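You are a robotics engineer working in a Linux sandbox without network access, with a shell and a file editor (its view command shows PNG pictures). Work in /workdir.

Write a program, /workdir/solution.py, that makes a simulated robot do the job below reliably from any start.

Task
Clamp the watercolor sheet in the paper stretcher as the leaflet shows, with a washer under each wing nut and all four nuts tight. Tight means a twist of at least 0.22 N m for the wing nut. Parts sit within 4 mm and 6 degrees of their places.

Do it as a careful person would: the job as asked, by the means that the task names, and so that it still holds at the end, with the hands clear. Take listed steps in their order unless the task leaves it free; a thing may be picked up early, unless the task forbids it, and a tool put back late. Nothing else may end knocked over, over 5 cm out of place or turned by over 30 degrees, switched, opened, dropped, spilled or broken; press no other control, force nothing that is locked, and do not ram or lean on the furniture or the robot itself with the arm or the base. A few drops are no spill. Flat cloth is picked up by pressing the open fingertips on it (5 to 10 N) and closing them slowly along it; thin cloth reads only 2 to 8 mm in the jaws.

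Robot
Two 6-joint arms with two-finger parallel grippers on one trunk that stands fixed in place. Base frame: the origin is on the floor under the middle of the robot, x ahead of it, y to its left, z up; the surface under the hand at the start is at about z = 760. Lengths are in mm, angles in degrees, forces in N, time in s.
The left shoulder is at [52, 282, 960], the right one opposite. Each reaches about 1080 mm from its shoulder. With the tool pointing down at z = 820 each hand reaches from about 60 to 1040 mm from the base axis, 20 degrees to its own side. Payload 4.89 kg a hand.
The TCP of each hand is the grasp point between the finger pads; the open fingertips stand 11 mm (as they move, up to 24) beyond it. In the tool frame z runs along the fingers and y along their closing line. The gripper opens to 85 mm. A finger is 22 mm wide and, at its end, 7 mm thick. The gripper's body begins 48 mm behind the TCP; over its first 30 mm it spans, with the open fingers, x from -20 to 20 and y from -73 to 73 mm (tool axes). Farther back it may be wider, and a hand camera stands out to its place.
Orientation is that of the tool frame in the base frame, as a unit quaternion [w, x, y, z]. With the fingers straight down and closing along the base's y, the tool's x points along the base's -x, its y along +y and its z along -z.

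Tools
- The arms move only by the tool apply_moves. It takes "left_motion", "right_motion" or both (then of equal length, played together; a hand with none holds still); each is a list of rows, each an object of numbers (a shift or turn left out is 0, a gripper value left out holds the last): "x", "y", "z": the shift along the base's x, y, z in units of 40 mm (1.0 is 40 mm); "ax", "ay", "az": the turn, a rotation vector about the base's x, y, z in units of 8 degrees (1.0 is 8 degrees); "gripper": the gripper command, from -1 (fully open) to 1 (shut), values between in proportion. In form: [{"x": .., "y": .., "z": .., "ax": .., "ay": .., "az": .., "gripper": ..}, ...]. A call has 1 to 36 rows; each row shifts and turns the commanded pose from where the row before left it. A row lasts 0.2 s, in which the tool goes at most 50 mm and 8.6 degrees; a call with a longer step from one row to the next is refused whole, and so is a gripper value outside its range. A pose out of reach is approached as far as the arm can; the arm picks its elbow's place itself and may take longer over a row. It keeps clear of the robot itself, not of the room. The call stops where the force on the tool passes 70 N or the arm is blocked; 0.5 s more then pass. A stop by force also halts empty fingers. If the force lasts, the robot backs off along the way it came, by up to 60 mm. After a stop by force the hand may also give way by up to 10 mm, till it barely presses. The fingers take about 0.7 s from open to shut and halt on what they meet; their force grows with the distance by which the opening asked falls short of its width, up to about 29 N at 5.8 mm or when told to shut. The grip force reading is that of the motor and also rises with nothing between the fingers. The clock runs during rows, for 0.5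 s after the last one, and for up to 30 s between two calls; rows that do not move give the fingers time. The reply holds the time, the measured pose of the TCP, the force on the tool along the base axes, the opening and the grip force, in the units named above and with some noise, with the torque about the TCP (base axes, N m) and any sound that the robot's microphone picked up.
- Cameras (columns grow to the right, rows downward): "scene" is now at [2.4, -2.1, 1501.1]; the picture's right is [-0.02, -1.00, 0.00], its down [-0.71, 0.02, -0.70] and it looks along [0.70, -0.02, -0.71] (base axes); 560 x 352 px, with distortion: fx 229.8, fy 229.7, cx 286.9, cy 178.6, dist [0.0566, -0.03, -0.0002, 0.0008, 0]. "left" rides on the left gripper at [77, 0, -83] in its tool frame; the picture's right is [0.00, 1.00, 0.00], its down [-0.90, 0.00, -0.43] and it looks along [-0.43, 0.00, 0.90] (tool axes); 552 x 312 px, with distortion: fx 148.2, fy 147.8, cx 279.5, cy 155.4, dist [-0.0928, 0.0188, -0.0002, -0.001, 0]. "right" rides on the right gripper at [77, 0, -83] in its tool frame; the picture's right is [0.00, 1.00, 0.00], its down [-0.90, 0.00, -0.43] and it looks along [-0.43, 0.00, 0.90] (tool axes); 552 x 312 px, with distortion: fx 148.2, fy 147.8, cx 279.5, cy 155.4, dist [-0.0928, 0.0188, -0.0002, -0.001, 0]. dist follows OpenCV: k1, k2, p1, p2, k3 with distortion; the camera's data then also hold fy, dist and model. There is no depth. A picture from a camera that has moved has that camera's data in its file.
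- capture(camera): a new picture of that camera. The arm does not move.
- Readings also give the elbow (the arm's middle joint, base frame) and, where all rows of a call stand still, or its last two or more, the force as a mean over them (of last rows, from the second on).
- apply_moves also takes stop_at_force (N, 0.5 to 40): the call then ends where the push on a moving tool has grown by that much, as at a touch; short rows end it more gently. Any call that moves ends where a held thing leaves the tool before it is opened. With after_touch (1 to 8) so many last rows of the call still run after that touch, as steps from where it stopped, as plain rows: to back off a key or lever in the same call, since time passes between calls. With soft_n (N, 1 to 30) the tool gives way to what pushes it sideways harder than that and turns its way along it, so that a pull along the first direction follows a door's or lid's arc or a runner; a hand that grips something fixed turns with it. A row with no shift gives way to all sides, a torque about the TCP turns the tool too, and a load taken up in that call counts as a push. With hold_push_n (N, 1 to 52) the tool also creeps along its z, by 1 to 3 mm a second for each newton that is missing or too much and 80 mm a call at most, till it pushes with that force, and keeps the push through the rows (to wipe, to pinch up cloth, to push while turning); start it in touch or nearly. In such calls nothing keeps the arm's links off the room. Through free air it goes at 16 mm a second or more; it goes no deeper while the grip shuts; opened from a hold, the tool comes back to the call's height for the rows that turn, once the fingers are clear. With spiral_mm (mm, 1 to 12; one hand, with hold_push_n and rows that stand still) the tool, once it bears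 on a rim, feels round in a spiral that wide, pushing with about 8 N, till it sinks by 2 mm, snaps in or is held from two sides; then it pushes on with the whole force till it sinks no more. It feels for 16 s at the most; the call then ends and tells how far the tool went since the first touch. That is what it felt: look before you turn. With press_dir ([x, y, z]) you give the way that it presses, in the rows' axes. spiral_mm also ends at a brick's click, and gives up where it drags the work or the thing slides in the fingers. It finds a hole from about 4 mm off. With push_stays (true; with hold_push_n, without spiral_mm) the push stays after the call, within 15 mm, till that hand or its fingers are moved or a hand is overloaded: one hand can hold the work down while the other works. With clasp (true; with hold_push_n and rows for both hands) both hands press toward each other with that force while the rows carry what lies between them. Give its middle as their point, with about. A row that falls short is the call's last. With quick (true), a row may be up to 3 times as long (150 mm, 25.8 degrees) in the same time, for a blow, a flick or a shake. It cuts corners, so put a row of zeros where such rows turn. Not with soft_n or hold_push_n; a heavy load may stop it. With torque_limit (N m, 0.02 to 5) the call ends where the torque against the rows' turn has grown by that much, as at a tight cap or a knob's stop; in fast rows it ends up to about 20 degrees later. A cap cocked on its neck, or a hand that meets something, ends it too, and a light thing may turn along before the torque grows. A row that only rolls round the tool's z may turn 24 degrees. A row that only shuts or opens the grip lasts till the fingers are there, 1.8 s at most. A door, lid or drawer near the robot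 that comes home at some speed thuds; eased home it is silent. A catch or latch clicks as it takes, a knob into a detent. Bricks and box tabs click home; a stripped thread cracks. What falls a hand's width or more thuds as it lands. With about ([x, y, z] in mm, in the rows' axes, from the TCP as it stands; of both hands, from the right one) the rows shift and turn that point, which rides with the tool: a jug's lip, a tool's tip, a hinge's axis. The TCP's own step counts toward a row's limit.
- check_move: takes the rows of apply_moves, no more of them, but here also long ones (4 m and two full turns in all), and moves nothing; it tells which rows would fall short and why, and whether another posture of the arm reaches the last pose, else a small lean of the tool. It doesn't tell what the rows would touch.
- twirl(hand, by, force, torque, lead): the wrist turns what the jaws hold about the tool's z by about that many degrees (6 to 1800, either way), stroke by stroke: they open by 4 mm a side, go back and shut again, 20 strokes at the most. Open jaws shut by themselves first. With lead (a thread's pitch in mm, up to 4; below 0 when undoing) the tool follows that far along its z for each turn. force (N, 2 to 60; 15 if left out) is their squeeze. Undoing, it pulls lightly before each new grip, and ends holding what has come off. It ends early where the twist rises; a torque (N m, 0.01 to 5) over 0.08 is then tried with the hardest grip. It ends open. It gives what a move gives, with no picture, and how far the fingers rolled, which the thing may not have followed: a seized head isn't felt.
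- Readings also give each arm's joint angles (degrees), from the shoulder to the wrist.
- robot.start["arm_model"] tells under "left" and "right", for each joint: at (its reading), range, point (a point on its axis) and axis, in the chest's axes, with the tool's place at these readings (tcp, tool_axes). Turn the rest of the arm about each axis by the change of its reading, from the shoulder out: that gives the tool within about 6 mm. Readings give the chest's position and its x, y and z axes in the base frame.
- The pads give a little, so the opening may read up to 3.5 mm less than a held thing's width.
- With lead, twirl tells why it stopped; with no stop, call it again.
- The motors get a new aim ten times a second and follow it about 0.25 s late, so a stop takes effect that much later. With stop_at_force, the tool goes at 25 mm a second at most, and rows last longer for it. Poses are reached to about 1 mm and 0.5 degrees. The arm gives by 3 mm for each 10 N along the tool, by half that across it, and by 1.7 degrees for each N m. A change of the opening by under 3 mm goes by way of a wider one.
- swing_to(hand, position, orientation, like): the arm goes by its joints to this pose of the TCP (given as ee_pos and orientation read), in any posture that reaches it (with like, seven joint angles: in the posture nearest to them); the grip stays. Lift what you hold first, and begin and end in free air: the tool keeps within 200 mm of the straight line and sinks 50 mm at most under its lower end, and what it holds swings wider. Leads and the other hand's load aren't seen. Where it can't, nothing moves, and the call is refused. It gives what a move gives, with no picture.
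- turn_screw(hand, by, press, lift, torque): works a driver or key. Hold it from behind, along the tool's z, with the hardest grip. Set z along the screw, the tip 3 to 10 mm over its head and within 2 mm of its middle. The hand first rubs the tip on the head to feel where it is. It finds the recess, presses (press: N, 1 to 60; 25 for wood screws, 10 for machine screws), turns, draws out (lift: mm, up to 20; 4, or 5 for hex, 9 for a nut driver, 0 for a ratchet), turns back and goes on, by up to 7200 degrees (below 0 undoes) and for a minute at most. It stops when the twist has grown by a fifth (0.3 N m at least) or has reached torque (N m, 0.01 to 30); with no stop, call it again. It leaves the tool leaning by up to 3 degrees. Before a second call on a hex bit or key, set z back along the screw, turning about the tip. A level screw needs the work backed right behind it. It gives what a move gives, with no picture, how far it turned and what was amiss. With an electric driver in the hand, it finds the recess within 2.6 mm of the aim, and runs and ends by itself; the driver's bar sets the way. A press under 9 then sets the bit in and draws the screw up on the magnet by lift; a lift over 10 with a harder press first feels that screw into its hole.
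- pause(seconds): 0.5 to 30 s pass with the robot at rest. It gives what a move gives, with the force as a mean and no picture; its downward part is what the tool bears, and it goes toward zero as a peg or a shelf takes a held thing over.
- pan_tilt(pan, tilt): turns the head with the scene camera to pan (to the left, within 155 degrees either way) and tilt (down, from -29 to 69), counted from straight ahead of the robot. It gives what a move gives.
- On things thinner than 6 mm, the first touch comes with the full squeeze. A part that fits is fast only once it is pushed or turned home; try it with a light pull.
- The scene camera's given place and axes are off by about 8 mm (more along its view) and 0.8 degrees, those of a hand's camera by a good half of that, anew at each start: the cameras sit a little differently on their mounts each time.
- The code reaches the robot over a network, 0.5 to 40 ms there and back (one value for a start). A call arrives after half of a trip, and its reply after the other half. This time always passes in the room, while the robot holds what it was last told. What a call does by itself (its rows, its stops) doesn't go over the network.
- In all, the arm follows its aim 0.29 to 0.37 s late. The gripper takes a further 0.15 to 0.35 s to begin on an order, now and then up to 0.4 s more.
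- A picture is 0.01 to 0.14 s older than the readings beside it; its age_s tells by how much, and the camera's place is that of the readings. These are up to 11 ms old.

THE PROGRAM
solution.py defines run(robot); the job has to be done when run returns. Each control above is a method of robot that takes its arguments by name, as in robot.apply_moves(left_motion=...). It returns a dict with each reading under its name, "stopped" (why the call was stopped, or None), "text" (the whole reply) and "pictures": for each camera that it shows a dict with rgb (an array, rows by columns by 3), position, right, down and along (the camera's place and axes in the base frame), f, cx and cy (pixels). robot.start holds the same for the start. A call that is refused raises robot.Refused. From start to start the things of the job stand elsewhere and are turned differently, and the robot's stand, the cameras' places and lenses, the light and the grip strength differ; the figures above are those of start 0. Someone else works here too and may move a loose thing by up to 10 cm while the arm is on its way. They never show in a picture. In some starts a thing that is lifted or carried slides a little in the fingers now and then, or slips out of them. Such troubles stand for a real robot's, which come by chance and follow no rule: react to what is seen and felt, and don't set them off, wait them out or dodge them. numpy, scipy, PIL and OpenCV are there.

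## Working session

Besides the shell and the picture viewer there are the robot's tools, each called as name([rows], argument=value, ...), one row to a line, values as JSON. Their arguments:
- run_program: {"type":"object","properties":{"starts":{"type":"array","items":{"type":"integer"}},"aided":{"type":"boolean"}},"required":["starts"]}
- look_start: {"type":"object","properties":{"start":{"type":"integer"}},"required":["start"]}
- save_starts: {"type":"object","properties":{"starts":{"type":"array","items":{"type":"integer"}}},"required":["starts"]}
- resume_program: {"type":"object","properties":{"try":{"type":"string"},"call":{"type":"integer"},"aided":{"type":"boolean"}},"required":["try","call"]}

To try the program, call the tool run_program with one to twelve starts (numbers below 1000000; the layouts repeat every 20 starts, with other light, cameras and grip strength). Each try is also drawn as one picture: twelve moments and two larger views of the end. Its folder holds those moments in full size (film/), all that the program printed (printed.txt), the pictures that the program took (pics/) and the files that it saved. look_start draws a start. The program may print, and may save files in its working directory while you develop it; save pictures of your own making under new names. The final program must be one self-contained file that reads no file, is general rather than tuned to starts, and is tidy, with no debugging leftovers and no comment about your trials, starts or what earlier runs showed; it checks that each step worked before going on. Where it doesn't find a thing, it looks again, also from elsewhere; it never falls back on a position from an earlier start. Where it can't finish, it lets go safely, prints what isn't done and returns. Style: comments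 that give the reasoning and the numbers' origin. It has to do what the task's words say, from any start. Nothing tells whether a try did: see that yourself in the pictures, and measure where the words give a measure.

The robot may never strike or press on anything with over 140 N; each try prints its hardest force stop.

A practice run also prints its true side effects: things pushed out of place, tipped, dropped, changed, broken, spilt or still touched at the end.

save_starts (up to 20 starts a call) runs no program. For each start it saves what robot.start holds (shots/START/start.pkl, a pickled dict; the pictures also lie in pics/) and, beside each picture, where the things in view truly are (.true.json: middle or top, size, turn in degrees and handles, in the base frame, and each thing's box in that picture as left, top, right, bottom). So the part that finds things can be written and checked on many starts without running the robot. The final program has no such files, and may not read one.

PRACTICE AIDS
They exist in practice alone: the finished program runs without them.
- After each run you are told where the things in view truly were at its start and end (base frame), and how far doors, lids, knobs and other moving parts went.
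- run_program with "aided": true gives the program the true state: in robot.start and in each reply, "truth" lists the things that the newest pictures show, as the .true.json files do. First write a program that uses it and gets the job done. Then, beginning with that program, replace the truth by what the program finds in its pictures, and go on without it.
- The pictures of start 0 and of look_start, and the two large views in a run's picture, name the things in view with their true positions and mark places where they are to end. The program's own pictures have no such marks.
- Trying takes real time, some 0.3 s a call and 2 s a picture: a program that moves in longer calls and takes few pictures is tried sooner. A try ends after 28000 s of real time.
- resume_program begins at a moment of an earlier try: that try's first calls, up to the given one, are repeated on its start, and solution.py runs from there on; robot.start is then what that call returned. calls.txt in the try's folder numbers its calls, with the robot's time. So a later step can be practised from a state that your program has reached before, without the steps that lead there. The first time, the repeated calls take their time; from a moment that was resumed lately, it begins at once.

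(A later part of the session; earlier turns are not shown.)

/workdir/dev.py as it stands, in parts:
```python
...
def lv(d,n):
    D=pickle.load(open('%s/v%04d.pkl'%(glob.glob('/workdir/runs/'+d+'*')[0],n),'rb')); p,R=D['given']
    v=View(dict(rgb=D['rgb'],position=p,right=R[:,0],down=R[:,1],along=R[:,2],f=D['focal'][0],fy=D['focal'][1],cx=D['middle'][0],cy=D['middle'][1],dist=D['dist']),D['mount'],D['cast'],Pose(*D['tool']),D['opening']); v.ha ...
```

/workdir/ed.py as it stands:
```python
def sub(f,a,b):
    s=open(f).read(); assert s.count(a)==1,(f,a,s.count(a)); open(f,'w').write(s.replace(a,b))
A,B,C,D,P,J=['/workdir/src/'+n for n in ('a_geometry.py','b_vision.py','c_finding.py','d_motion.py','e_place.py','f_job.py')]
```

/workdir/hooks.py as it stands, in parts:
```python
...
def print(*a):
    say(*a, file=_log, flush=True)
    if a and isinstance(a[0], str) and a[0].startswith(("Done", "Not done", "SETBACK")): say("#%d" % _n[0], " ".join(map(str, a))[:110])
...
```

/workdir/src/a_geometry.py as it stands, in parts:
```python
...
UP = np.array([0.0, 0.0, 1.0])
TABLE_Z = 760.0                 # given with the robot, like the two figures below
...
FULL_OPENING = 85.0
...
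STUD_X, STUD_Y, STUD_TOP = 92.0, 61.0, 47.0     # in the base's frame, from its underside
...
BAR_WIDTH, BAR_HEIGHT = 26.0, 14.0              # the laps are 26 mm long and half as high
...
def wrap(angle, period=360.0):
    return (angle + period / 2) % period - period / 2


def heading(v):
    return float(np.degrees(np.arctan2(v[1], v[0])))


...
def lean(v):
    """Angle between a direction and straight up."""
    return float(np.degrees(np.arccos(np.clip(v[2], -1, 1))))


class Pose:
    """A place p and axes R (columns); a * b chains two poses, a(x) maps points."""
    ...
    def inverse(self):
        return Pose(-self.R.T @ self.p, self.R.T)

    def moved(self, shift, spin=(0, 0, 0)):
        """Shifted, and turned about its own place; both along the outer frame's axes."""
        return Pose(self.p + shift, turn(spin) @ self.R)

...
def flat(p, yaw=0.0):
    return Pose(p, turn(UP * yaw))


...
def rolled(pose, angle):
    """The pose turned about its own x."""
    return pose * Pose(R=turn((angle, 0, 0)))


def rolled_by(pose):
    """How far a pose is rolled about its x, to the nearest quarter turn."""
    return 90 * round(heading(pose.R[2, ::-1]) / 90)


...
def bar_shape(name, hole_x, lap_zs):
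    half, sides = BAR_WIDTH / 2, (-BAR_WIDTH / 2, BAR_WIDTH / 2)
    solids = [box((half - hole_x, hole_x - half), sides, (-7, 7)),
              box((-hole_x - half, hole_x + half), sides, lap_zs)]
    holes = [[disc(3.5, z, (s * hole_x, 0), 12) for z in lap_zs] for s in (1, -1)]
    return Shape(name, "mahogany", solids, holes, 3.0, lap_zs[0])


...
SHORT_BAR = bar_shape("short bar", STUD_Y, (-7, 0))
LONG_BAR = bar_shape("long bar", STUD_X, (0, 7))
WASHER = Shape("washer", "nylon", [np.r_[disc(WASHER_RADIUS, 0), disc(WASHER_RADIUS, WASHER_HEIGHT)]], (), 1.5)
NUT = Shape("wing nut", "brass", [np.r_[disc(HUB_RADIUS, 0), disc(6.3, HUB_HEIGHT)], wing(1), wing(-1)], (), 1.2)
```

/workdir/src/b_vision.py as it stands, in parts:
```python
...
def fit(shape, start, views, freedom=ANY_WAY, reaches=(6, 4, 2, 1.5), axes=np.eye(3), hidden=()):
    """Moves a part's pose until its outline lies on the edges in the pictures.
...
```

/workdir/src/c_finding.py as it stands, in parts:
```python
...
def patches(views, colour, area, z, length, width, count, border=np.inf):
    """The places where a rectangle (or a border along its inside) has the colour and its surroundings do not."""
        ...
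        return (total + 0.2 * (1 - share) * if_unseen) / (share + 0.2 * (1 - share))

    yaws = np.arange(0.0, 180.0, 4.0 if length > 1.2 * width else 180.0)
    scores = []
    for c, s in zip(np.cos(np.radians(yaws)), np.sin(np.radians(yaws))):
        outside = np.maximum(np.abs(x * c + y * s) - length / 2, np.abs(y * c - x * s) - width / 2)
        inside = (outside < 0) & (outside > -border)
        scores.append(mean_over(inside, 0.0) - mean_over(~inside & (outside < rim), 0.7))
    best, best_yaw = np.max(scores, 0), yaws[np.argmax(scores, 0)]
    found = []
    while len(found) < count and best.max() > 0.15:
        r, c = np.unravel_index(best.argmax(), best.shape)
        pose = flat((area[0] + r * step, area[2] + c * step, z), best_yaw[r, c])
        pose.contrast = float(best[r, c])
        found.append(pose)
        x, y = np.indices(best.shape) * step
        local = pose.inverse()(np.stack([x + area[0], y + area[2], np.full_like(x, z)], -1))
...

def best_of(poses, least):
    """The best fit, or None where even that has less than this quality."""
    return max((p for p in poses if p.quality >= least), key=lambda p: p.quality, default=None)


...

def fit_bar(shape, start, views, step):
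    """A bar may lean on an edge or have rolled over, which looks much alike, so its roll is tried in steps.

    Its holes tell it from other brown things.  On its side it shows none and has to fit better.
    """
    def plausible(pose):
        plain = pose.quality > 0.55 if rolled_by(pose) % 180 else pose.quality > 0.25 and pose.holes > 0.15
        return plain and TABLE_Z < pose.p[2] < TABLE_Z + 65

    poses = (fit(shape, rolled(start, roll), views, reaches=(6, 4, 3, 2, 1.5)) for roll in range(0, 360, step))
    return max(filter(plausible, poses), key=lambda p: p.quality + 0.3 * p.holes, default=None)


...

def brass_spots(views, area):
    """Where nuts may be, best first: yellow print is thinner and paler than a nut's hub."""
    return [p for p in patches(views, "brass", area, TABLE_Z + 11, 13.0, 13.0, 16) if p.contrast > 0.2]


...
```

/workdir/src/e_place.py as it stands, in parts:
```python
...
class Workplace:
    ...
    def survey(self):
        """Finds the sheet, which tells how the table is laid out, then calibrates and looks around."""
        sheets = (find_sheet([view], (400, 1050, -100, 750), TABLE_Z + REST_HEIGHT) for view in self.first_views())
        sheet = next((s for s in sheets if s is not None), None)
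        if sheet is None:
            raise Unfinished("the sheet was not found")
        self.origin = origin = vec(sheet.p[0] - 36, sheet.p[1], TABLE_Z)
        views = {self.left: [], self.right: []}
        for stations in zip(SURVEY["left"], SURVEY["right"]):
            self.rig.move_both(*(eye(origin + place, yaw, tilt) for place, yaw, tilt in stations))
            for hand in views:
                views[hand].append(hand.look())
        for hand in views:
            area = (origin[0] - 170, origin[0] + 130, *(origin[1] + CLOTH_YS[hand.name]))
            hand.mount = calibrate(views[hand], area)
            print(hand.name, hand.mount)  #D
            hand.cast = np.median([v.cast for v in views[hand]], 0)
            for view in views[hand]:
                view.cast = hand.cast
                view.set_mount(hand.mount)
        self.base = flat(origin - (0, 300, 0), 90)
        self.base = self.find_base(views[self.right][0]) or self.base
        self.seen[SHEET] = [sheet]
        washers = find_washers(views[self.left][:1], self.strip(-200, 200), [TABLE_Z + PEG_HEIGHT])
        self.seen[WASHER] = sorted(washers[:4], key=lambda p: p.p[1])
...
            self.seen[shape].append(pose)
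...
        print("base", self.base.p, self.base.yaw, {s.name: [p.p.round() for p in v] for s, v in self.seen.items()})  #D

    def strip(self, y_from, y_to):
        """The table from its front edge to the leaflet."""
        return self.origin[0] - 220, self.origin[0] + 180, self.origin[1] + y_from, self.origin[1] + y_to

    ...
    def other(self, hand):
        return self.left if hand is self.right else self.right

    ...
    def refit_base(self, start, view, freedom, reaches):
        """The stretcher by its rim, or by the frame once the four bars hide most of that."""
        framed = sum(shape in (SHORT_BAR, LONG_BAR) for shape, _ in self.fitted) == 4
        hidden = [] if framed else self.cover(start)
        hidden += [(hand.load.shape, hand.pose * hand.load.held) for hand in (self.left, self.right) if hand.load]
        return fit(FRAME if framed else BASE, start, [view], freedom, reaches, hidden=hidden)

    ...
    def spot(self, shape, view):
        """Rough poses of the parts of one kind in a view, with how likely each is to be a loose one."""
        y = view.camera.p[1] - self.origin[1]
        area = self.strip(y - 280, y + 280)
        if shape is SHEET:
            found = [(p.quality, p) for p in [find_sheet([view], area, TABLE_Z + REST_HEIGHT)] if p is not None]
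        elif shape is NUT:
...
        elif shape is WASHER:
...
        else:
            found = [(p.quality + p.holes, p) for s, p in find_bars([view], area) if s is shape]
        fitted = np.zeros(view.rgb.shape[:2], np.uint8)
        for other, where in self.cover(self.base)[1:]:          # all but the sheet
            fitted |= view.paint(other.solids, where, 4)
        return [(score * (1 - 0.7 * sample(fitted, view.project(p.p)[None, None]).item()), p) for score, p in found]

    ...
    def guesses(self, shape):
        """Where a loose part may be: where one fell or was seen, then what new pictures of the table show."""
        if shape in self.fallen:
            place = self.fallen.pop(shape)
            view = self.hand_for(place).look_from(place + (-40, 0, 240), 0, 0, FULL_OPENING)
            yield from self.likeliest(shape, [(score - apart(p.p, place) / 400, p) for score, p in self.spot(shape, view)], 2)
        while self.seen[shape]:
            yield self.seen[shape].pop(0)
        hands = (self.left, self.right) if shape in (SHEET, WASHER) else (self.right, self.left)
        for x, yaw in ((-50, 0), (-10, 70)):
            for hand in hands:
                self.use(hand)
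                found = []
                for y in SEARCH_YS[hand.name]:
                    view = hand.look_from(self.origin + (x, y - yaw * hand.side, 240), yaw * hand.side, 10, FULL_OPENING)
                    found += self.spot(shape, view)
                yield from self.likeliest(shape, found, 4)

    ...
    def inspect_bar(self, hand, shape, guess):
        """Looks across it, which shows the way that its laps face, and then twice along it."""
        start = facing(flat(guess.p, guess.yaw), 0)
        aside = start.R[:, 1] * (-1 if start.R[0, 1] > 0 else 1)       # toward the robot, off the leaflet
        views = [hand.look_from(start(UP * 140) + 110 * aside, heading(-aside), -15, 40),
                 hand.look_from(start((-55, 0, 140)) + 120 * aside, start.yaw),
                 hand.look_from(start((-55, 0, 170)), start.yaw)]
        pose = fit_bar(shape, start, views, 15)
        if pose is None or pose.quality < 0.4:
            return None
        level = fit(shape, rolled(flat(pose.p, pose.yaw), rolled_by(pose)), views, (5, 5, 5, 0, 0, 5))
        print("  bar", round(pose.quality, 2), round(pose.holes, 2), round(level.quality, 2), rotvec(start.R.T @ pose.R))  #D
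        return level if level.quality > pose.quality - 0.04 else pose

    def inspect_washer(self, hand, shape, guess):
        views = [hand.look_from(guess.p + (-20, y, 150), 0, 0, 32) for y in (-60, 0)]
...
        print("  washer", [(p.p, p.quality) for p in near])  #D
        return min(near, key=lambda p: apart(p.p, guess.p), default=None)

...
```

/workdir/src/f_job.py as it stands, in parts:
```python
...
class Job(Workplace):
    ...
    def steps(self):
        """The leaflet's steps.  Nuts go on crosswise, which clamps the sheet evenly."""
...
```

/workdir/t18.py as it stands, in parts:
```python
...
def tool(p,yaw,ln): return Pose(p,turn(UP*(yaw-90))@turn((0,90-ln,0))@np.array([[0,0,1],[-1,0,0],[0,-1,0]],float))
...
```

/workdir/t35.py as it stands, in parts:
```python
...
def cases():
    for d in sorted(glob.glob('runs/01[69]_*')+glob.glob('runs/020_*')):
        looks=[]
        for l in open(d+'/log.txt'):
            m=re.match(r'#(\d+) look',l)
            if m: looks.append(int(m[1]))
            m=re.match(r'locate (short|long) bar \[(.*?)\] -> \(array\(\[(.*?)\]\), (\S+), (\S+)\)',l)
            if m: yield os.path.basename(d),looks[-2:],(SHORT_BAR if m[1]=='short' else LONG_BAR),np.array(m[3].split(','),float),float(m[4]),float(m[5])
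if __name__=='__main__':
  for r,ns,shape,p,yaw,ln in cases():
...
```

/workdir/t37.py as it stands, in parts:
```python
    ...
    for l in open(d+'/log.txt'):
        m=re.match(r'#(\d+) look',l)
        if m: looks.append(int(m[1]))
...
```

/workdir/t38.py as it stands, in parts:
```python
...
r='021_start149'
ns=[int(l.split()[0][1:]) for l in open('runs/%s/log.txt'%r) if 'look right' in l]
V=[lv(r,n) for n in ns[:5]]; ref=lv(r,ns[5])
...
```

```bash
cd /workdir && python3 - <<'E'
from ed import *
s=open(C).read()
a=s.index('    best, best_yaw = np.max(scores, 0)'); b=s.index('def best_of')
s=s[:a]+'''    scores, found = np.array(scores), []
    x, y = np.indices(like.shape) * step
    places = np.stack([x + area[0], y + area[2], np.full_like(x, z)], -1)
    while len(found) < count and scores.max() > 0.15:
        k, r, c = np.unravel_index(scores.argmax(), scores.shape)
        pose = flat(places[r, c], yaws[k])
        pose.contrast = float(scores[k, r, c])
        found.append(pose)
        # Nothing else lies there, but one that lies across it may end close by.
        local = np.abs(pose.inverse()(places))
        overlap = (local[..., 0] < length * 0.75 + 4) & (local[..., 1] < width * 0.8 + 4)
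        scores[(np.abs(wrap(yaws - yaws[k], 180)) < 45)[:, None, None] & overlap] = 0
    return found


'''+s[b:]
a=s.index('def fit_bar'); b=s.index('def brass_spots')
s=s[:a]+'''def merit(bar):
    """How well a bar fits.  Upside down, a short one looks like the end of a long one, so upright comes first."""
    return bar.quality + 0.3 * bar.holes + 0.08 * (rolled_by(bar) == 0)


def fit_bar(shape, start, views, step):
    """A bar may lean on an edge or have rolled over, which looks much alike, so its roll is tried in steps.

    Its holes tell it from other brown things.  On its side it shows none and has to fit better.
    """
    def plausible(pose):
        roll = rolled_by(pose)
        plain = pose.quality > 0.55 if roll % 180 else pose.quality > 0.25 and pose.holes > 0.15
        return plain and lean(rolled(pose, -roll).R[:, 2]) < (25 if roll else 42) and 0 < pose.p[2] - TABLE_Z < 65

    poses = (fit(shape, rolled(start, roll), views, reaches=(6, 4, 3, 2, 1.5)) for roll in range(0, 360, step))
    return max(filter(plausible, poses), key=merit, default=None)


def find_bars(views, area):
    """All bars in the area as (score, shape, pose), best first."""
    found = []
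    for shape in BARS:
        for start in patches(views, shape.colour, area, TABLE_Z + 22, np.ptp(shape.corners[:, 0]), BAR_WIDTH, 10):
            pose = fit_bar(shape, start.moved(-UP * 5), views, 90) if start.contrast > 0.25 else None
            if pose is not None:
                found.append((merit(pose) + (pose.holes + start.contrast) / 3, shape, pose))
    bars = []
    for score, shape, pose in sorted(found, key=lambda f: -f[0]):
        # A short bar also fits on part of a long one, and the other way round, but less well.
        offsets = [flat(other.p, other.yaw).inverse()(pose.p) for *_, other in bars]
        if not any(abs(d[0]) < 80 and abs(d[1]) < 14 for d in offsets):
            bars.append((score, shape, pose))
    return bars


def measure_bar(shape, start, views):
    """A bar's exact pose from close pictures, or None where there is none or the other kind fits better."""
    pose = fit_bar(shape, start, views, 15)
    if pose is None or pose.quality < 0.4:
        return None
    level = flat(pose.p, pose.yaw)
    for end in (1, -1):
        rival = fit_bar(BARS[shape is SHORT_BAR], level * Pose((end * (STUD_X - STUD_Y), 0, 0)), views, 90)
        if rival is not None and merit(rival) > merit(pose):
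            return None
    level = fit(shape, rolled(level, rolled_by(pose)), views, (5, 5, 5, 0, 0, 5))
    return level if level.quality > pose.quality - 0.04 else pose


'''+s[b:]
open(C,'w').write(s)
sub(A,'''LONG_BAR = bar_shape("long bar", STUD_X, (0, 7))
''','''LONG_BAR = bar_shape("long bar", STUD_X, (0, 7))
BARS = (SHORT_BAR, LONG_BAR)
''')
s=open(P).read()
a=s.index('        pose = fit_bar(shape, start, views, 15)'); b=s.index('    def inspect_washer')
s=s[:a]+'''        return measure_bar(shape, start, views)

'''+s[b:]
open(P,'w').write(s)
sub(P,'''        for shape, pose in find_bars(views[self.right], self.strip(-1020, -150)):
            self.seen[shape].append(pose)
''','''        bars = find_bars(views[self.right], self.strip(-1020, -150))
        for shape in BARS:
            self.seen[shape] = [p for _, s, p in bars if s is shape and not rolled_by(p)][:2]
''')
sub(P,'[(p.quality + p.holes, p) for s, p in find_bars([view], area) if s is shape]','[(score, p) for score, s, p in find_bars([view], area) if s is shape]')
sub(P,'sum(shape in (SHORT_BAR, LONG_BAR) for','sum(shape in BARS for')
sub(P,'''        for x, yaw in ((-50, 0), (-10, 70)):''','''        for x, yaw, opening in ((-50, 0, FULL_OPENING), (-10, 70, 20)):''')
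sub(P,'yaw * hand.side, 10, FULL_OPENING)','yaw * hand.side, 10, opening)')
E
cat > t39.py <<'E'
# all logged bar inspections with measure_bar; the start is taken from the last look's pose
from dev import *
import re
from multiprocessing import Pool
def cases():
    for d in sorted(glob.glob('runs/01[69]_*')+glob.glob('runs/02*_*')):
        looks=[]; r=os.path.basename(d)
        for l in open(d+'/log.txt'):
            m=re.match(r'#(\d+) look',l)
            if m: looks.append(int(m[1]))
            m=re.match(r'locate (short|long) bar \[(.*?)\] -> (?:\(array\(\[(.*?)\]\), (\S+), (\S+)\)|None)',l)
            if m: yield r,looks[-(3 if r>'021' else 2):],m[1],np.array(m[2].split(),float),m[3] and (np.array(m[3].split(','),float),float(m[5]))
def work(c):
    r,ns,kind,g,old=c; shape=SHORT_BAR if kind=='short' else LONG_BAR
    V=[lv(r,n) for n in ns]; yaw=heading(-V[-1].tool.R[:,0])
    p=measure_bar(shape,flat(g,yaw),V)
    same=(p is None and old is None) or (p is not None and old is not None and np.abs(p.p-old[0]).max()<1.5 and abs(lean(p.R[:,2])-old[1])<7)
    return same,'%s %d %s guess %s old %s new %s'%(r,ns[-1],kind,g.round(),old and (old[0].round(1),old[1]),p and (p.p.round(1),round(lean(p.R[:,2])),round(p.quality,2),round(p.holes,2)))
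if __name__=='__main__':
    n=0
    for same,t in Pool(2).imap(work,list(cases())):
        n+=same
        if not same: print(re.sub(r' +',' ',t.replace('array','')),flush=True)
    print(n,'same')
E
OMP_NUM_THREADS=1 timeout 570 python3 t39.py
```

```text
019_start102 240 long guess [ 781. -308. 772.] old None new (([ 777.1, -307. , 778.9]), 7, 0.78, 0.24)
019_start116 102 short guess [ 554. -216. 783.] old (([ 550. , -218.9, 772.2]), 32.2) new (([ 549.9, -218.8, 773.1]), 39, 0.66, 0.52)
019_start117 103 short guess [ 549. -159. 772.] old (([ 547.5, -158.9, 773. ]), 36.7) new (([ 547.9, -158.9, 771.6]), 24, 0.82, 0.94)
019_start117 120 short guess [ 548. -159. 773.] old (([ 554.7, -158.6, 774.4]), 42.8) new (([ 554.7, -158.7, 775.2]), 14, 0.65, 0.46)
020_start129 166 long guess [ 731. -149. 783.] old None new (([ 732.5, -156. , 772.4]), 178, 0.57, 0.72)
020_start129 188 long guess [ 725. -158. 780.] old (([ 729.7, -164. , 773.8]), 4.0) new (([ 732.7, -156.3, 772.1]), 174, 0.56, 0.85)
020_start129 199 long guess [ 730. -164. 774.] old (([ 729.8, -164.1, 773.7]), 4.1) new (([ 732.3, -155.8, 773.1]), 176, 0.59, 0.71)
020_start129 215 long guess [ 730. -164. 774.] old (([ 729.9, -164.6, 773.3]), 2.2) new (([ 732.4, -156. , 772.8]), 177, 0.6, 0.87)
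020_start133 176 long guess [ 817. -203. 778.] old None new (([ 816.1, -199.8, 782.8]), 1, 0.64, 0.22)
021_start140 208 short guess [ 814. -153. 787.] old (([ 815.8, -154.6, 783.4]), 180.0) new None
021_start149 102 short guess [ 725. -463. 771.] old (([ 723.2, -463.8, 774.5]), 180.0) new None
021_start149 114 short guess [ 723. -464. 774.] old (([ 723. , -463.1, 775.4]), 180.0) new None
021_start149 151 short guess [631. -25. 788.] old (([630.7, -22.8, 787.9]), 0.0) new None
021_start149 232 short guess [633. -25. 810.] old (([631.8, -38.1, 788.8]), 128.7) new None
021_start149 245 short guess [632. -38. 789.] old (([631.8, -44.6, 788.8]), 51.4) new None
021_start149 258 short guess [632. -45. 789.] old (([627.7, -45.7, 793.6]), 90.0) new None
021_start149 279 short guess [628. -46. 794.] old (([626.6, -45.8, 794.7]), 91.5) new None
021_start149 297 short guess [627. -46. 795.] old (([626.5, -48.5, 794.6]), 92.0) new None
021_start149 340 short guess [634. -55. 785.] old (([631.7, -54.2, 788. ]), 55.5) new None
021_start158 286 long guess [792. -9. 785.] old (([790.6, -7. , 793.5]), 51.9) new (([793.3, -11.4, 788.1]), 104, 0.67, 0.0)
189 same
```

```bash
cd /workdir && wc -l src/*.py && cat build.sh && cat src/a_geometry.py
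```

```text
  172 src/a_geometry.py
  300 src/b_vision.py
  177 src/c_finding.py
  205 src/d_motion.py
  246 src/e_place.py
  582 src/f_job.py
 1682 total
#!/bin/bash
cd /workdir
if [ "$1" = final ]; then cat src/[a-z]_*.py | grep -v '#D$' > solution.py; else cat src/[a-z]_*.py hooks.py $@ > solution.py; fi
python3 -c "import ast;ast.parse(open('/workdir/solution.py').read())" && wc -l solution.py
import itertools

import cv2
import numpy as np
from scipy.optimize import least_squares
from scipy.spatial.transform import Rotation

# ------------------------------------------------------------------------------------------
# Geometry.  Millimetres and degrees throughout; part sizes are measured from close pictures.
# ------------------------------------------------------------------------------------------
UP = np.array([0.0, 0.0, 1.0])
TABLE_Z = 760.0                 # given with the robot, like the two figures below
CAMERA_IN_TOOL = np.array([77.0, 0.0, -83.0])
FULL_OPENING = 85.0

BASE_SIZE = (236.0, 170.0, 20.0)             # its edges are eased by 1.75 mm
STUD_X, STUD_Y, STUD_TOP = 92.0, 61.0, 47.0     # in the base's frame, from its underside
SHEET_SIZE = (210.0, 148.0, 0.8)
BAR_WIDTH, BAR_HEIGHT = 26.0, 14.0              # the laps are 26 mm long and half as high
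PLAY = 0.7                                      # of a bar's holes on their studs, either way
WASHER_RADIUS, WASHER_HEIGHT = 10.0, 5.0
HUB_RADIUS, HUB_HEIGHT = 7.0, 10.5
BOARD_HEIGHT = 8.0                              # the grey boards that the parts come on
REST_HEIGHT, PEG_HEIGHT = 24.0, 15.0            # of the sheet and the washers as they come
SHEET_TOP = BASE_SIZE[2] + SHEET_SIZE[2]        # heights in the stretcher's frame
FRAME_TOP = SHEET_TOP + BAR_HEIGHT
NUT_SEAT = FRAME_TOP + WASHER_HEIGHT


def vec(x=0.0, y=0.0, z=0.0):
    return np.array([x, y, z], float)


def unit(v):
    return v / np.linalg.norm(v, axis=-1, keepdims=True)


def turn(rotvec):
    return Rotation.from_rotvec(rotvec, degrees=True).as_matrix()


def rotvec(matrix):
    return Rotation.from_matrix(matrix).as_rotvec(degrees=True)


def wrap(angle, period=360.0):
    return (angle + period / 2) % period - period / 2


def heading(v):
    return float(np.degrees(np.arctan2(v[1], v[0])))


def toward(yaw):
    return vec(np.cos(np.radians(yaw)), np.sin(np.radians(yaw)))


def lean(v):
    """Angle between a direction and straight up."""
    return float(np.degrees(np.arccos(np.clip(v[2], -1, 1))))


class Pose:
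    """A place p and axes R (columns); a * b chains two poses, a(x) maps points."""

    def __init__(self, p=(0, 0, 0), R=np.eye(3)):
        self.p, self.R = np.array(p, float), np.array(R, float)

    def __call__(self, points):
        return np.asarray(points, float) @ self.R.T + self.p

    def __mul__(self, other):
        return Pose(self(other.p), self.R @ other.R)

    def inverse(self):
        return Pose(-self.R.T @ self.p, self.R.T)

    def moved(self, shift, spin=(0, 0, 0)):
        """Shifted, and turned about its own place; both along the outer frame's axes."""
        return Pose(self.p + shift, turn(spin) @ self.R)

    @property
    def yaw(self):
        return heading(self.R[:, 0])


def flat(p, yaw=0.0):
    return Pose(p, turn(UP * yaw))


def facing(pose, yaw):
    """The same pose of a part that is alike end for end, with its x within 90 degrees of yaw."""
    return pose if abs(wrap(pose.yaw - yaw)) <= 90 else pose * flat((0, 0, 0), 180)


def apart(a, b):
    """The distance between two points as seen from above."""
    return float(np.hypot(*(a - b)[:2]))


def downward(yaw=0.0, tilt=0.0):
    """Tool axes with the fingers down.  The camera looks along yaw; tilt swings them back."""
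    return turn(UP * yaw) @ turn((0, tilt, 0)) @ np.diag([-1.0, 1.0, -1.0])


def fingertip(opening):
    """How far the tips stand beyond the TCP: they swing on 57 mm links, from 11 to 24 mm."""
    return 24.2 - 57.0 + np.sqrt(57.0 ** 2 - (opening / 2 - 6.0) ** 2)


def rolled(pose, angle):
    """The pose turned about its own x."""
    return pose * Pose(R=turn((angle, 0, 0)))


def rolled_by(pose):
    """How far a pose is rolled about its x, to the nearest quarter turn."""
    return 90 * round(heading(pose.R[2, ::-1]) / 90)


def box(xs, ys, zs):
    return np.array(list(itertools.product(xs, ys, zs)), float)


def disc(radius, z, centre=(0.0, 0.0), corners=24):
    a = np.linspace(0, 2 * np.pi, corners, endpoint=False)
    return np.c_[centre[0] + radius * np.cos(a), centre[1] + radius * np.sin(a), np.full(corners, z)]


class Shape:
    """A part as its colour, convex solids (corner lists) and the lower and upper rim of each hole.

    `spacing` is that of the points on its outline, `mouth` the height at which a stud enters it.
    """

    def __init__(self, name, colour, solids, holes=(), spacing=4.0, mouth=0.0):
        self.name, self.colour, self.solids, self.holes = name, colour, solids, holes
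        self.spacing, self.mouth = spacing, mouth
        self.corners = np.concatenate(solids)


def bar_shape(name, hole_x, lap_zs):
    half, sides = BAR_WIDTH / 2, (-BAR_WIDTH / 2, BAR_WIDTH / 2)
    solids = [box((half - hole_x, hole_x - half), sides, (-7, 7)),
              box((-hole_x - half, hole_x + half), sides, lap_zs)]
    holes = [[disc(3.5, z, (s * hole_x, 0), 12) for z in lap_zs] for s in (1, -1)]
    return Shape(name, "mahogany", solids, holes, 3.0, lap_zs[0])


def wing(side):
    profile = [(5.5, 3), (11, 4.5), (16, 10), (17, 14), (15.5, 18.5), (13, 20), (9.5, 19.5), (7, 15), (5.5, 10)]
    return np.array([(side * r, y, z) for r, z in profile for y in (-1.8, 1.8)])


STUDS = np.array([(STUD_X, STUD_Y), (-STUD_X, -STUD_Y), (STUD_X, -STUD_Y), (-STUD_X, STUD_Y)])

# Frames: x along the length (the wings), z up; the origin is under the middle, for bars in it.
BASE = Shape("stretcher", "pine", [np.r_[box((-118, 118), (-85, 85), (1.75, BASE_SIZE[2] - 1.75)),
                                         box((-116.25, 116.25), (-83.25, 83.25), (0, BASE_SIZE[2]))]])
SHEET = Shape("sheet", "white", [box((-105, 105), (-74, 74), (0, SHEET_SIZE[2]))],
              [[disc(4.5, z, s, 12) for z in (0, SHEET_SIZE[2])] for s in STUDS])
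BAR_SIDES = PLAY + BAR_WIDTH * np.array([-0.5, 0.5])       # of a fitted bar, outward from its studs
FRAME = Shape("frame", "mahogany",
              [box((-105, 105), s * (STUD_Y + BAR_SIDES), (SHEET_TOP, FRAME_TOP)) for s in (1, -1)]
              + [box(s * (STUD_X + BAR_SIDES), (-74, 74), (SHEET_TOP, FRAME_TOP)) for s in (1, -1)])
SHORT_BAR = bar_shape("short bar", STUD_Y, (-7, 0))
LONG_BAR = bar_shape("long bar", STUD_X, (0, 7))
BARS = (SHORT_BAR, LONG_BAR)
WASHER = Shape("washer", "nylon", [np.r_[disc(WASHER_RADIUS, 0), disc(WASHER_RADIUS, WASHER_HEIGHT)]], (), 1.5)
NUT = Shape("wing nut", "brass", [np.r_[disc(HUB_RADIUS, 0), disc(6.3, HUB_HEIGHT)], wing(1), wing(-1)], (), 1.2)
```

```bash
cd /workdir && cat src/d_motion.py && cat src/e_place.py
```

```text
# ------------------------------------------------------------------------------------------
# Moving
# ------------------------------------------------------------------------------------------
STEP, SPIN = 45.0, 8.0          # per row, a little under the robot's 50 mm and 8.6 degrees
TRAVEL_Z = TABLE_Z + 108.0      # TCP height at which the tips and a held part clear a fitted nut
MAX_ROWS = 36
MARGIN = 15.0                   # so much of the arm's stretch is kept in reserve


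class Unfinished(Exception):
    """A step cannot be done."""


class Setback(Exception):
    """A try at a step has failed; it has to begin again with a new look."""


def row(shift=(0, 0, 0), spin=(0, 0, 0)):
    """One row of apply_moves, whose units are 40 mm and 8 degrees."""
    values = np.r_[np.divide(shift, 40.0), np.divide(spin, 8.0)]
    return dict(zip(("x", "y", "z", "ax", "ay", "az"), map(float, values)))


def grip_row(opening):
    return {"gripper": float(1 - 2 * np.clip(opening / FULL_OPENING, 0, 1))}


def roll_rows(angle, step=22.5):
    """Rows that turn an upright tool about the vertical; such rows may be 24 degrees long."""
    count = max(1, int(np.ceil(abs(angle) / step)))
    return [row(spin=UP * angle / count) for _ in range(count)]


def tool_yaw(pose):
    """The heading from the hand's camera to its fingers."""
    return heading(-pose.R[:, 0])


def rows_between(start, goal, step=STEP, count=1):
    shift, spin = goal.p - start.p, rotvec(goal.R @ start.R.T)
    count = max(count, int(np.ceil(max(np.linalg.norm(shift) / step, np.linalg.norm(spin) / SPIN))))
    return [row(shift / count, spin / count) for _ in range(count)]


def eye(place, yaw=0.0, tilt=0.0):
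    """The tool pose that puts the hand's camera at a place; at tilt 25 it looks straight down."""
    R = downward(yaw, tilt)
    return Pose(place - R @ CAMERA_IN_TOOL, R)


class Rig:
    """The robot and its latest readings."""

    def __init__(self, robot):
        self.robot, self.state = robot, robot.start
        self.left, self.right = Hand(self, "left", 1), Hand(self, "right", -1)

    def call(self, control, **arguments):
        """Returns why the call was stopped, or None."""
        try:
            self.state = getattr(self.robot, control)(**arguments)
        except self.robot.Refused as refusal:
            raise Setback(f"{control} was refused: {refusal}")
        return self.state["stopped"]

    def move_both(self, left, right):
        """Both hands go straight to their goals through free air."""
        count = max(len(rows_between(self.left.pose, left)), len(rows_between(self.right.pose, right)))
        self.call("apply_moves", left_motion=rows_between(self.left.pose, left, count=count),
                  right_motion=rows_between(self.right.pose, right, count=count))


class Hand:
    """One arm.  Every move starts from the measured pose, so errors do not add up."""

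    def __init__(self, rig, name, side):
        self.rig, self.name, self.side = rig, name, side
        self.shoulder = vec(60, 420 * side, 960)        # where the arm's first two axes cross
        self.mount, self.cast = np.zeros(6), None
        self.load = None

    def reading(self, what):
        return np.array(self.rig.state[f"{self.name}_{what}"], float)

    @property
    def pose(self):
        return Pose(self.reading("ee_pos"), Rotation.from_quat(np.roll(self.reading("orientation"), -1)).as_matrix())

    @property
    def opening(self):
        return float(self.reading("grip_width"))

    def bearing(self, place):
        """The heading of the arm's plane, which passes 134 mm beside the wrist.

        With the fingers down it is also the tool's yaw in the middle of the wrist's 350 degrees.
        """
        out = place - self.shoulder
        return heading(out) + self.side * np.degrees(np.arcsin(134 / max(np.hypot(*out[:2]), 134)))

    def spare(self, pose):
        """How much farther the arm could stretch at this pose; the lengths are those of its arm_model."""
        wrist = pose(-242 * UP)
        across = toward(self.bearing(wrist) + 90)
        span = wrist + 100 * unit(np.cross(across, pose.R[:, 2])) - self.shoulder
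        return 817 - np.linalg.norm(span - across * (span @ across))

    def reaches(self, place):
        return self.spare(Pose((*place[:2], TRAVEL_Z), downward())) >= MARGIN

    def within_reach(self, pose):
        """The pose, drawn toward the shoulder as far as is needed."""
        while self.spare(pose) < MARGIN:
            pose = pose.moved(5 * unit(self.shoulder - pose.p))
        return pose

    def wound(self, pose):
        """The tool's yaw, counted so that it does not jump within the wrist's range."""
        return self.bearing(pose.p) + wrap(tool_yaw(pose) - self.bearing(pose.p))

    @property
    def roll_left(self):
        """How far the upright tool may still turn clockwise, with 25 degrees to spare."""
        return self.wound(self.pose) - self.bearing(self.pose.p) + 150

    def look(self):
        picture = self.rig.robot.capture(camera=self.name)["pictures"][self.name]
        return View(picture, self.mount, self.cast, self.pose, self.opening)

    def play(self, rows, **options):
        for first in range(0, len(rows), MAX_ROWS):
            motion = {f"{self.name}_motion": rows[first:first + MAX_ROWS]}
            stopped = self.rig.call("apply_moves", **motion, **options)
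            if stopped:
                return stopped
        return None

    def move(self, *goals, step=STEP, opening=None, **options):
        poses = [self.pose, *goals]
        rows = [r for a, b in zip(poses, poses[1:]) for r in rows_between(a, b, step)]
        if opening is not None:
            rows[0].update(grip_row(opening))
        return self.play(rows, **options)

    def shift(self, by, **options):
        return self.move(self.pose.moved(by), **options)

    def grip(self, opening):
        self.play([grip_row(opening)])

    def lift(self):
        """The upward force on the tool as a mean over a second, which leaves 0.3 N of noise."""
        self.play([row()] * 6)
        return self.reading("force")[2]

    def go(self, *goals, **options):
        """A move through free air, which has to arrive with whatever is held."""
        stopped = self.move(*goals, **options)
        if stopped:
            raise Setback(f"the {self.name} hand was stopped: {stopped}")
        if np.linalg.norm(self.pose.p - goals[-1].p) > 25:
            raise Setback(f"the {self.name} hand cannot reach {goals[-1].p.round()}")
        if self.load and not self.holding:
            raise Setback(f"the {self.load.shape.name} has slipped out of the fingers")

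    @property
    def holding(self):
        return self.load is not None and self.opening > 0.6 * self.load.width

    def travel(self, goal, opening=None):
        """Up, across and down, so that nothing on the table is in the way."""
        if self.pose.p[2] < TRAVEL_Z - 3:
            self.go(self.pose.moved(UP * (TRAVEL_Z - self.pose.p[2])))
        here, over = self.pose, goal.moved(UP * max(0.0, TRAVEL_Z - goal.p[2]))
        first, last = self.wound(here), self.wound(goal)
        parts = int(abs(last - first) // 140) + 1       # the short way round might pass the wrist's stop
        way = [Pose(here.p + (over.p - here.p) * k / parts, downward(first + (last - first) * k / parts))
               for k in range(1, parts)]
        self.go(*way, over, *[goal] * int(goal.p[2] < TRAVEL_Z), opening=opening)

    def settle(self, goal, point=(0, 0, 0)):
        """Corrects the few millimetres by which a long move ends off, for a point that rides with the tool.

        The arm reaches poses in steps of about 1 mm and 0.6 degrees; less than half a step is left alone.
        """
        for _ in range(5):
            here = self.pose
            spin = rotvec(goal.R @ here.R.T)
            spin *= np.abs(spin) > 0.35
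            shift = goal(point) - here.moved(0, spin)(point)
            shift *= np.abs(shift) > (0.6, 0.6, 1.0)
            if not (spin.any() or shift.any()):
                return
            count = max(3, len(rows_between(here, here.moved(shift, spin), 10)))
            stopped = self.play([row(shift / count, spin / count) for _ in range(count)], stop_at_force=6)
            if stopped:
                raise Setback(f"the {self.name} hand was stopped: {stopped}")
        if np.linalg.norm(shift) > 3 or np.linalg.norm(spin) > 4:
            raise Setback(f"the {self.name} hand cannot reach {goal.p.round()}")

    def look_from(self, place, yaw=0.0, tilt=0.0, opening=None):
        self.travel(self.within_reach(eye(place, yaw, tilt)), opening)
        return self.look()


# ------------------------------------------------------------------------------------------
# The workplace: what is where
# ------------------------------------------------------------------------------------------
LEVELS = TABLE_Z + np.array([0.0, BOARD_HEIGHT, PEG_HEIGHT, SHEET_TOP, FRAME_TOP])     # what a small part may lie on

# Camera places (from the middle of the sheet's board), yaws and tilts.  They differ widely in yaw
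# and tilt because the cameras are calibrated on them.
SURVEY = {"left": [((-70, 40, 240), 0, 0), ((-20, 30, 200), 80, 15), ((-20, 190, 200), -80, 0),
                   ((-90, 110, 150), 0, -25), ((-40, 0, 210), 0, 10)],
          "right": [((-70, -480, 250), 0, 10), ((-70, -740, 250), 0, 10), ((-30, -790, 210), 80, 15),
                    ((-30, -660, 210), -80, 0), ((-100, -760, 150), 0, -25)]}
CLOTH_YS = {"left": (-220, 330), "right": (-950, -390)}
SEARCH_YS = {"left": (-100, 120), "right": (-320, -540, -760)}


class Workplace:
    """Knows the table, the stretcher and the loose parts, and looks again when they are not where they were."""

    def __init__(self, robot):
        self.rig = Rig(robot)
        self.left, self.right = self.rig.left, self.rig.right
        self.origin = self.base = None
        self.measured_by = None         # the hand whose camera has seen the stretcher since it was last touched
        self.fitted = []                # (shape, pose in the stretcher's frame)
        self.fallen = {}
        self.doubted = vec()            # where a part seemed to be gone at the last look before the grip
        self.seen = {shape: [] for shape in (SHEET, SHORT_BAR, LONG_BAR, WASHER, NUT)}

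    def first_views(self):
        yield from (View(self.rig.robot.start["pictures"][name]) for name in ("scene", "left"))
        for y, tilt in ((350, 0), (500, -10), (150, -10)):
            yield self.left.look_from(vec(520, y, 1120), 0, tilt)

    def survey(self):
        """Finds the sheet, which tells how the table is laid out, then calibrates and looks around."""
        sheets = (find_sheet([view], (400, 1050, -100, 750), TABLE_Z + REST_HEIGHT) for view in self.first_views())
        sheet = next((s for s in sheets if s is not None), None)
        if sheet is None:
            raise Unfinished("the sheet was not found")
        self.origin = origin = vec(sheet.p[0] - 36, sheet.p[1], TABLE_Z)
        views = {self.left: [], self.right: []}
        for stations in zip(SURVEY["left"], SURVEY["right"]):
            self.rig.move_both(*(eye(origin + place, yaw, tilt) for place, yaw, tilt in stations))
            for hand in views:
                views[hand].append(hand.look())
        for hand in views:
            area = (origin[0] - 170, origin[0] + 130, *(origin[1] + CLOTH_YS[hand.name]))
            hand.mount = calibrate(views[hand], area)
            print(hand.name, hand.mount)  #D
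            hand.cast = np.median([v.cast for v in views[hand]], 0)
            for view in views[hand]:
                view.cast = hand.cast
                view.set_mount(hand.mount)
        self.base = flat(origin - (0, 300, 0), 90)
        self.base = self.find_base(views[self.right][0]) or self.base
        self.seen[SHEET] = [sheet]
        washers = find_washers(views[self.left][:1], self.strip(-200, 200), [TABLE_Z + PEG_HEIGHT])
        self.seen[WASHER] = sorted(washers[:4], key=lambda p: p.p[1])
        bars = find_bars(views[self.right], self.strip(-1020, -150))
        for shape in BARS:
            self.seen[shape] = [p for _, s, p in bars if s is shape and not rolled_by(p)][:2]
        self.seen[NUT] = distinct(brass_spots(views[self.right], self.strip(-1020, -150)))[:5]
        print("base", self.base.p, self.base.yaw, {s.name: [p.p.round() for p in v] for s, v in self.seen.items()})  #D

    def strip(self, y_from, y_to):
        """The table from its front edge to the leaflet."""
        return self.origin[0] - 220, self.origin[0] + 180, self.origin[1] + y_from, self.origin[1] + y_to

    def park(self, hand):
        rest = eye(self.origin + (-70, 200 if hand is self.left else -760, 230))
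        if np.linalg.norm(hand.pose.p - rest.p) > 20:
            hand.travel(rest, FULL_OPENING)

    def other(self, hand):
        return self.left if hand is self.right else self.right

    def use(self, hand):
        """Gets the other hand out of this one's way."""
        self.park(self.other(hand))
        return hand

    def hand_for(self, place, target=None):
        """The hand on a part's side; on the stretcher, the other if only that can take it to its target."""
        y = place[1] - self.origin[1]
        hand = self.left if y > -160 else self.right
        if -480 < y < -120 and target is not None:
            hand = max(hand, self.other(hand), key=lambda h: h.reaches(place) and h.reaches(target))
        return self.use(hand)

    def cover(self, base):
        return [(shape, base * seat) for shape, seat in self.fitted]

    def refit_base(self, start, view, freedom, reaches):
        """The stretcher by its rim, or by the frame once the four bars hide most of that."""
        framed = sum(shape in BARS for shape, _ in self.fitted) == 4
        hidden = [] if framed else self.cover(start)
        hidden += [(hand.load.shape, hand.pose * hand.load.held) for hand in (self.left, self.right) if hand.load]
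        return fit(FRAME if framed else BASE, start, [view], freedom, reaches, hidden=hidden)

    def find_base(self, view):
        """Where it was, or else wherever wood shows: all over it, beside the sheet, or with the bars."""
        def refined(start, far=True):
            start = self.refit_base(start, view, ON_LEVEL, (8, 6, 4)) if far else start
            pose = self.refit_base(start, view, ON_LEVEL, (4, 2, 1.5))
            rim = view.project(outline(BASE, pose, view)[0])
            pose.quality *= ramp(sample(view.clear, rim[None]).mean(), 0.3, 0.7)     # one edge alone proves nothing
            return pose

        poses = [refined(self.base, far=False), refined(self.base)]
        if best_of(poses, 0.6) is None:
            for border in (np.inf, 12, 38):
                starts = patches([view], "wood", self.strip(-620, 20), TABLE_Z + SHEET_TOP, *BASE_SIZE[:2], 2, border)
                poses += [refined(facing(p.moved(-UP * SHEET_TOP), self.base.yaw)) for p in starts]
        print("  base fits", [(p.p[:2], round(p.yaw, 2), round(p.quality, 2)) for p in sorted(poses, key=lambda p: -p.quality)[:2]])  #D
        return best_of(poses, 0.45)

    def see_base(self, hand):
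        """Measures the stretcher from above, its length across the picture.  Returns the view.

        The camera stands 40 mm short of the middle, so that the fingers hide none of the studs.
        """
        for short, height in ((40, 260), (40, 260), (70, 340), (20, 220)):
            yaw = facing(self.base * flat((0, 0, 0), 90), 45 * hand.side).yaw
            view = hand.look_from(self.base(UP * height) - short * toward(yaw), yaw)
            base = self.find_base(view)
            if base is not None:
                stayed = apart(base.p, self.base.p) < 35 and abs(wrap(base.yaw - self.base.yaw)) < 25
                self.base = base
                if stayed:
                    self.measured_by = hand
                    return view
        raise Setback("the stretcher was not found")

    def know_base(self, hand):
        if self.measured_by is not hand:
            self.see_base(hand)

    def is_fitted(self, shape, pose):
        """A nut on any stud may be fast there, so it never counts as loose."""
        if shape is NUT:
            return any(apart(self.base((*stud, 0)), pose.p) < 6 for stud in STUDS)
        return any(s is shape and apart(where.p, pose.p) < 10 for s, where in self.cover(self.base))

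    def spot(self, shape, view):
        """Rough poses of the parts of one kind in a view, with how likely each is to be a loose one."""
        y = view.camera.p[1] - self.origin[1]
        area = self.strip(y - 280, y + 280)
        if shape is SHEET:
            found = [(p.quality, p) for p in [find_sheet([view], area, TABLE_Z + REST_HEIGHT)] if p is not None]
        elif shape is NUT:
            found = [(p.contrast, p) for p in brass_spots([view], area)]
        elif shape is WASHER:
            found = [(p.quality, p) for p in find_washers([view], area, LEVELS)]
        else:
            found = [(score, p) for score, s, p in find_bars([view], area) if s is shape]
        fitted = np.zeros(view.rgb.shape[:2], np.uint8)
        for other, where in self.cover(self.base)[1:]:          # all but the sheet
            fitted |= view.paint(other.solids, where, 4)
        return [(score * (1 - 0.7 * sample(fitted, view.project(p.p)[None, None]).item()), p) for score, p in found]

    def expect(self, shape, pose, dropped=False):
        """Notes where to look first for a part.  One that fell may have bounced, so it is looked for from above."""
        if dropped:
            self.fallen[shape] = vec(*pose.p[:2], TABLE_Z)
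        else:
            self.seen[shape].insert(0, pose)

    def guesses(self, shape):
        """Where a loose part may be: where one fell or was seen, then what new pictures of the table show."""
        if shape in self.fallen:
            place = self.fallen.pop(shape)
            view = self.hand_for(place).look_from(place + (-40, 0, 240), 0, 0, FULL_OPENING)
            yield from self.likeliest(shape, [(score - apart(p.p, place) / 400, p) for score, p in self.spot(shape, view)], 2)
        while self.seen[shape]:
            yield self.seen[shape].pop(0)
        hands = (self.left, self.right) if shape in (SHEET, WASHER) else (self.right, self.left)
        for x, yaw, opening in ((-50, 0, FULL_OPENING), (-10, 70, 20)):
            for hand in hands:
                self.use(hand)
                found = []
                for y in SEARCH_YS[hand.name]:
                    view = hand.look_from(self.origin + (x, y - yaw * hand.side, 240), yaw * hand.side, 10, opening)
                    found += self.spot(shape, view)
                yield from self.likeliest(shape, found, 4)

    def likeliest(self, shape, found, count):
        return distinct(p for _, p in sorted(found, key=lambda f: -f[0]) if not self.is_fitted(shape, p))[:count]

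    def locate(self, shape, target=None):
        """The hand to use and the exact pose of a loose part, from close pictures by that hand."""
        inspect = {SHEET: self.inspect_sheet, WASHER: self.inspect_washer, NUT: self.inspect_nut}
        for guess in self.guesses(shape):
            hand = self.use(self.left) if shape is SHEET else self.hand_for(guess.p, target)
            try:
                pose = inspect.get(shape, self.inspect_bar)(hand, shape, guess)
            except Setback:
                continue
            print("locate", shape.name, guess.p, "->", pose and (pose.p, round(pose.yaw, 1), round(lean(pose.R[:, 2]), 1)))  #D
            if pose is not None and not self.is_fitted(shape, pose):
                self.expect(shape, pose)        # till it is in the hand
                return hand, pose
        raise Unfinished(f"no loose {shape.name} was found")

    def confirm(self, hand, shape, pose):
        """A last look at whether a part is still there.  Where it is found at the same place again, that look errs."""
        again = fit(shape, pose, [hand.look()], (3, 3, 1, 0, 0, 3), (4, 2, 1.5))
        print("take", shape.name, again.p - pose.p, round(again.quality, 2))  #D
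        if (again.quality < 0.25 or apart(again.p, pose.p) > 3) and apart(pose.p, self.doubted) > 3:
            self.doubted = pose.p
            raise Setback(f"the {shape.name} has been moved")

    def inspect_sheet(self, hand, shape, guess):
        views = [hand.look_from(guess.p + (-40, y, 200), 0, 10, FULL_OPENING) for y in (-40, 90)]
        return find_sheet(views, around(guess.p, 260), guess.p[2])

    def inspect_bar(self, hand, shape, guess):
        """Looks across it, which shows the way that its laps face, and then twice along it."""
        start = facing(flat(guess.p, guess.yaw), 0)
        aside = start.R[:, 1] * (-1 if start.R[0, 1] > 0 else 1)       # toward the robot, off the leaflet
        views = [hand.look_from(start(UP * 140) + 110 * aside, heading(-aside), -15, 40),
                 hand.look_from(start((-55, 0, 140)) + 120 * aside, start.yaw),
                 hand.look_from(start((-55, 0, 170)), start.yaw)]
        return measure_bar(shape, start, views)

    def inspect_washer(self, hand, shape, guess):
        views = [hand.look_from(guess.p + (-20, y, 150), 0, 0, 32) for y in (-60, 0)]
        near = [p for p in find_washers(views, around(guess.p, 50), LEVELS) if not self.is_fitted(shape, p)]
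        print("  washer", [(p.p, p.quality) for p in near])  #D
        return min(near, key=lambda p: apart(p.p, guess.p), default=None)

    def nut_views(self, hand, place):
        return [hand.look_from(place + (-20, y, 150), 0, 0, 20) for y in (-90, 90, 0)]

    def inspect_nut(self, hand, shape, guess):
        views = self.nut_views(hand, guess.p)
        pose = find_nut(views, guess.p)
        print("  nut", pose and (pose.p, round(pose.quality, 2), lean(pose.R[:, 2])))  #D
        if pose is None:
            return None
        # A free fit's lean is unsure by 10 degrees, so the nut stands unless that fits clearly worse.
        level = min(LEVELS, key=lambda z: abs(z - pose.p[2]))
        start = flat((*pose.p[:2], level if abs(level - pose.p[2]) < 4.5 else pose.p[2]), pose.yaw)
        upright = fit_nut([start], views, 1, (3, 3, 0, 0, 0, 5))
        return upright if upright.quality > pose.quality - 0.08 else pose
```

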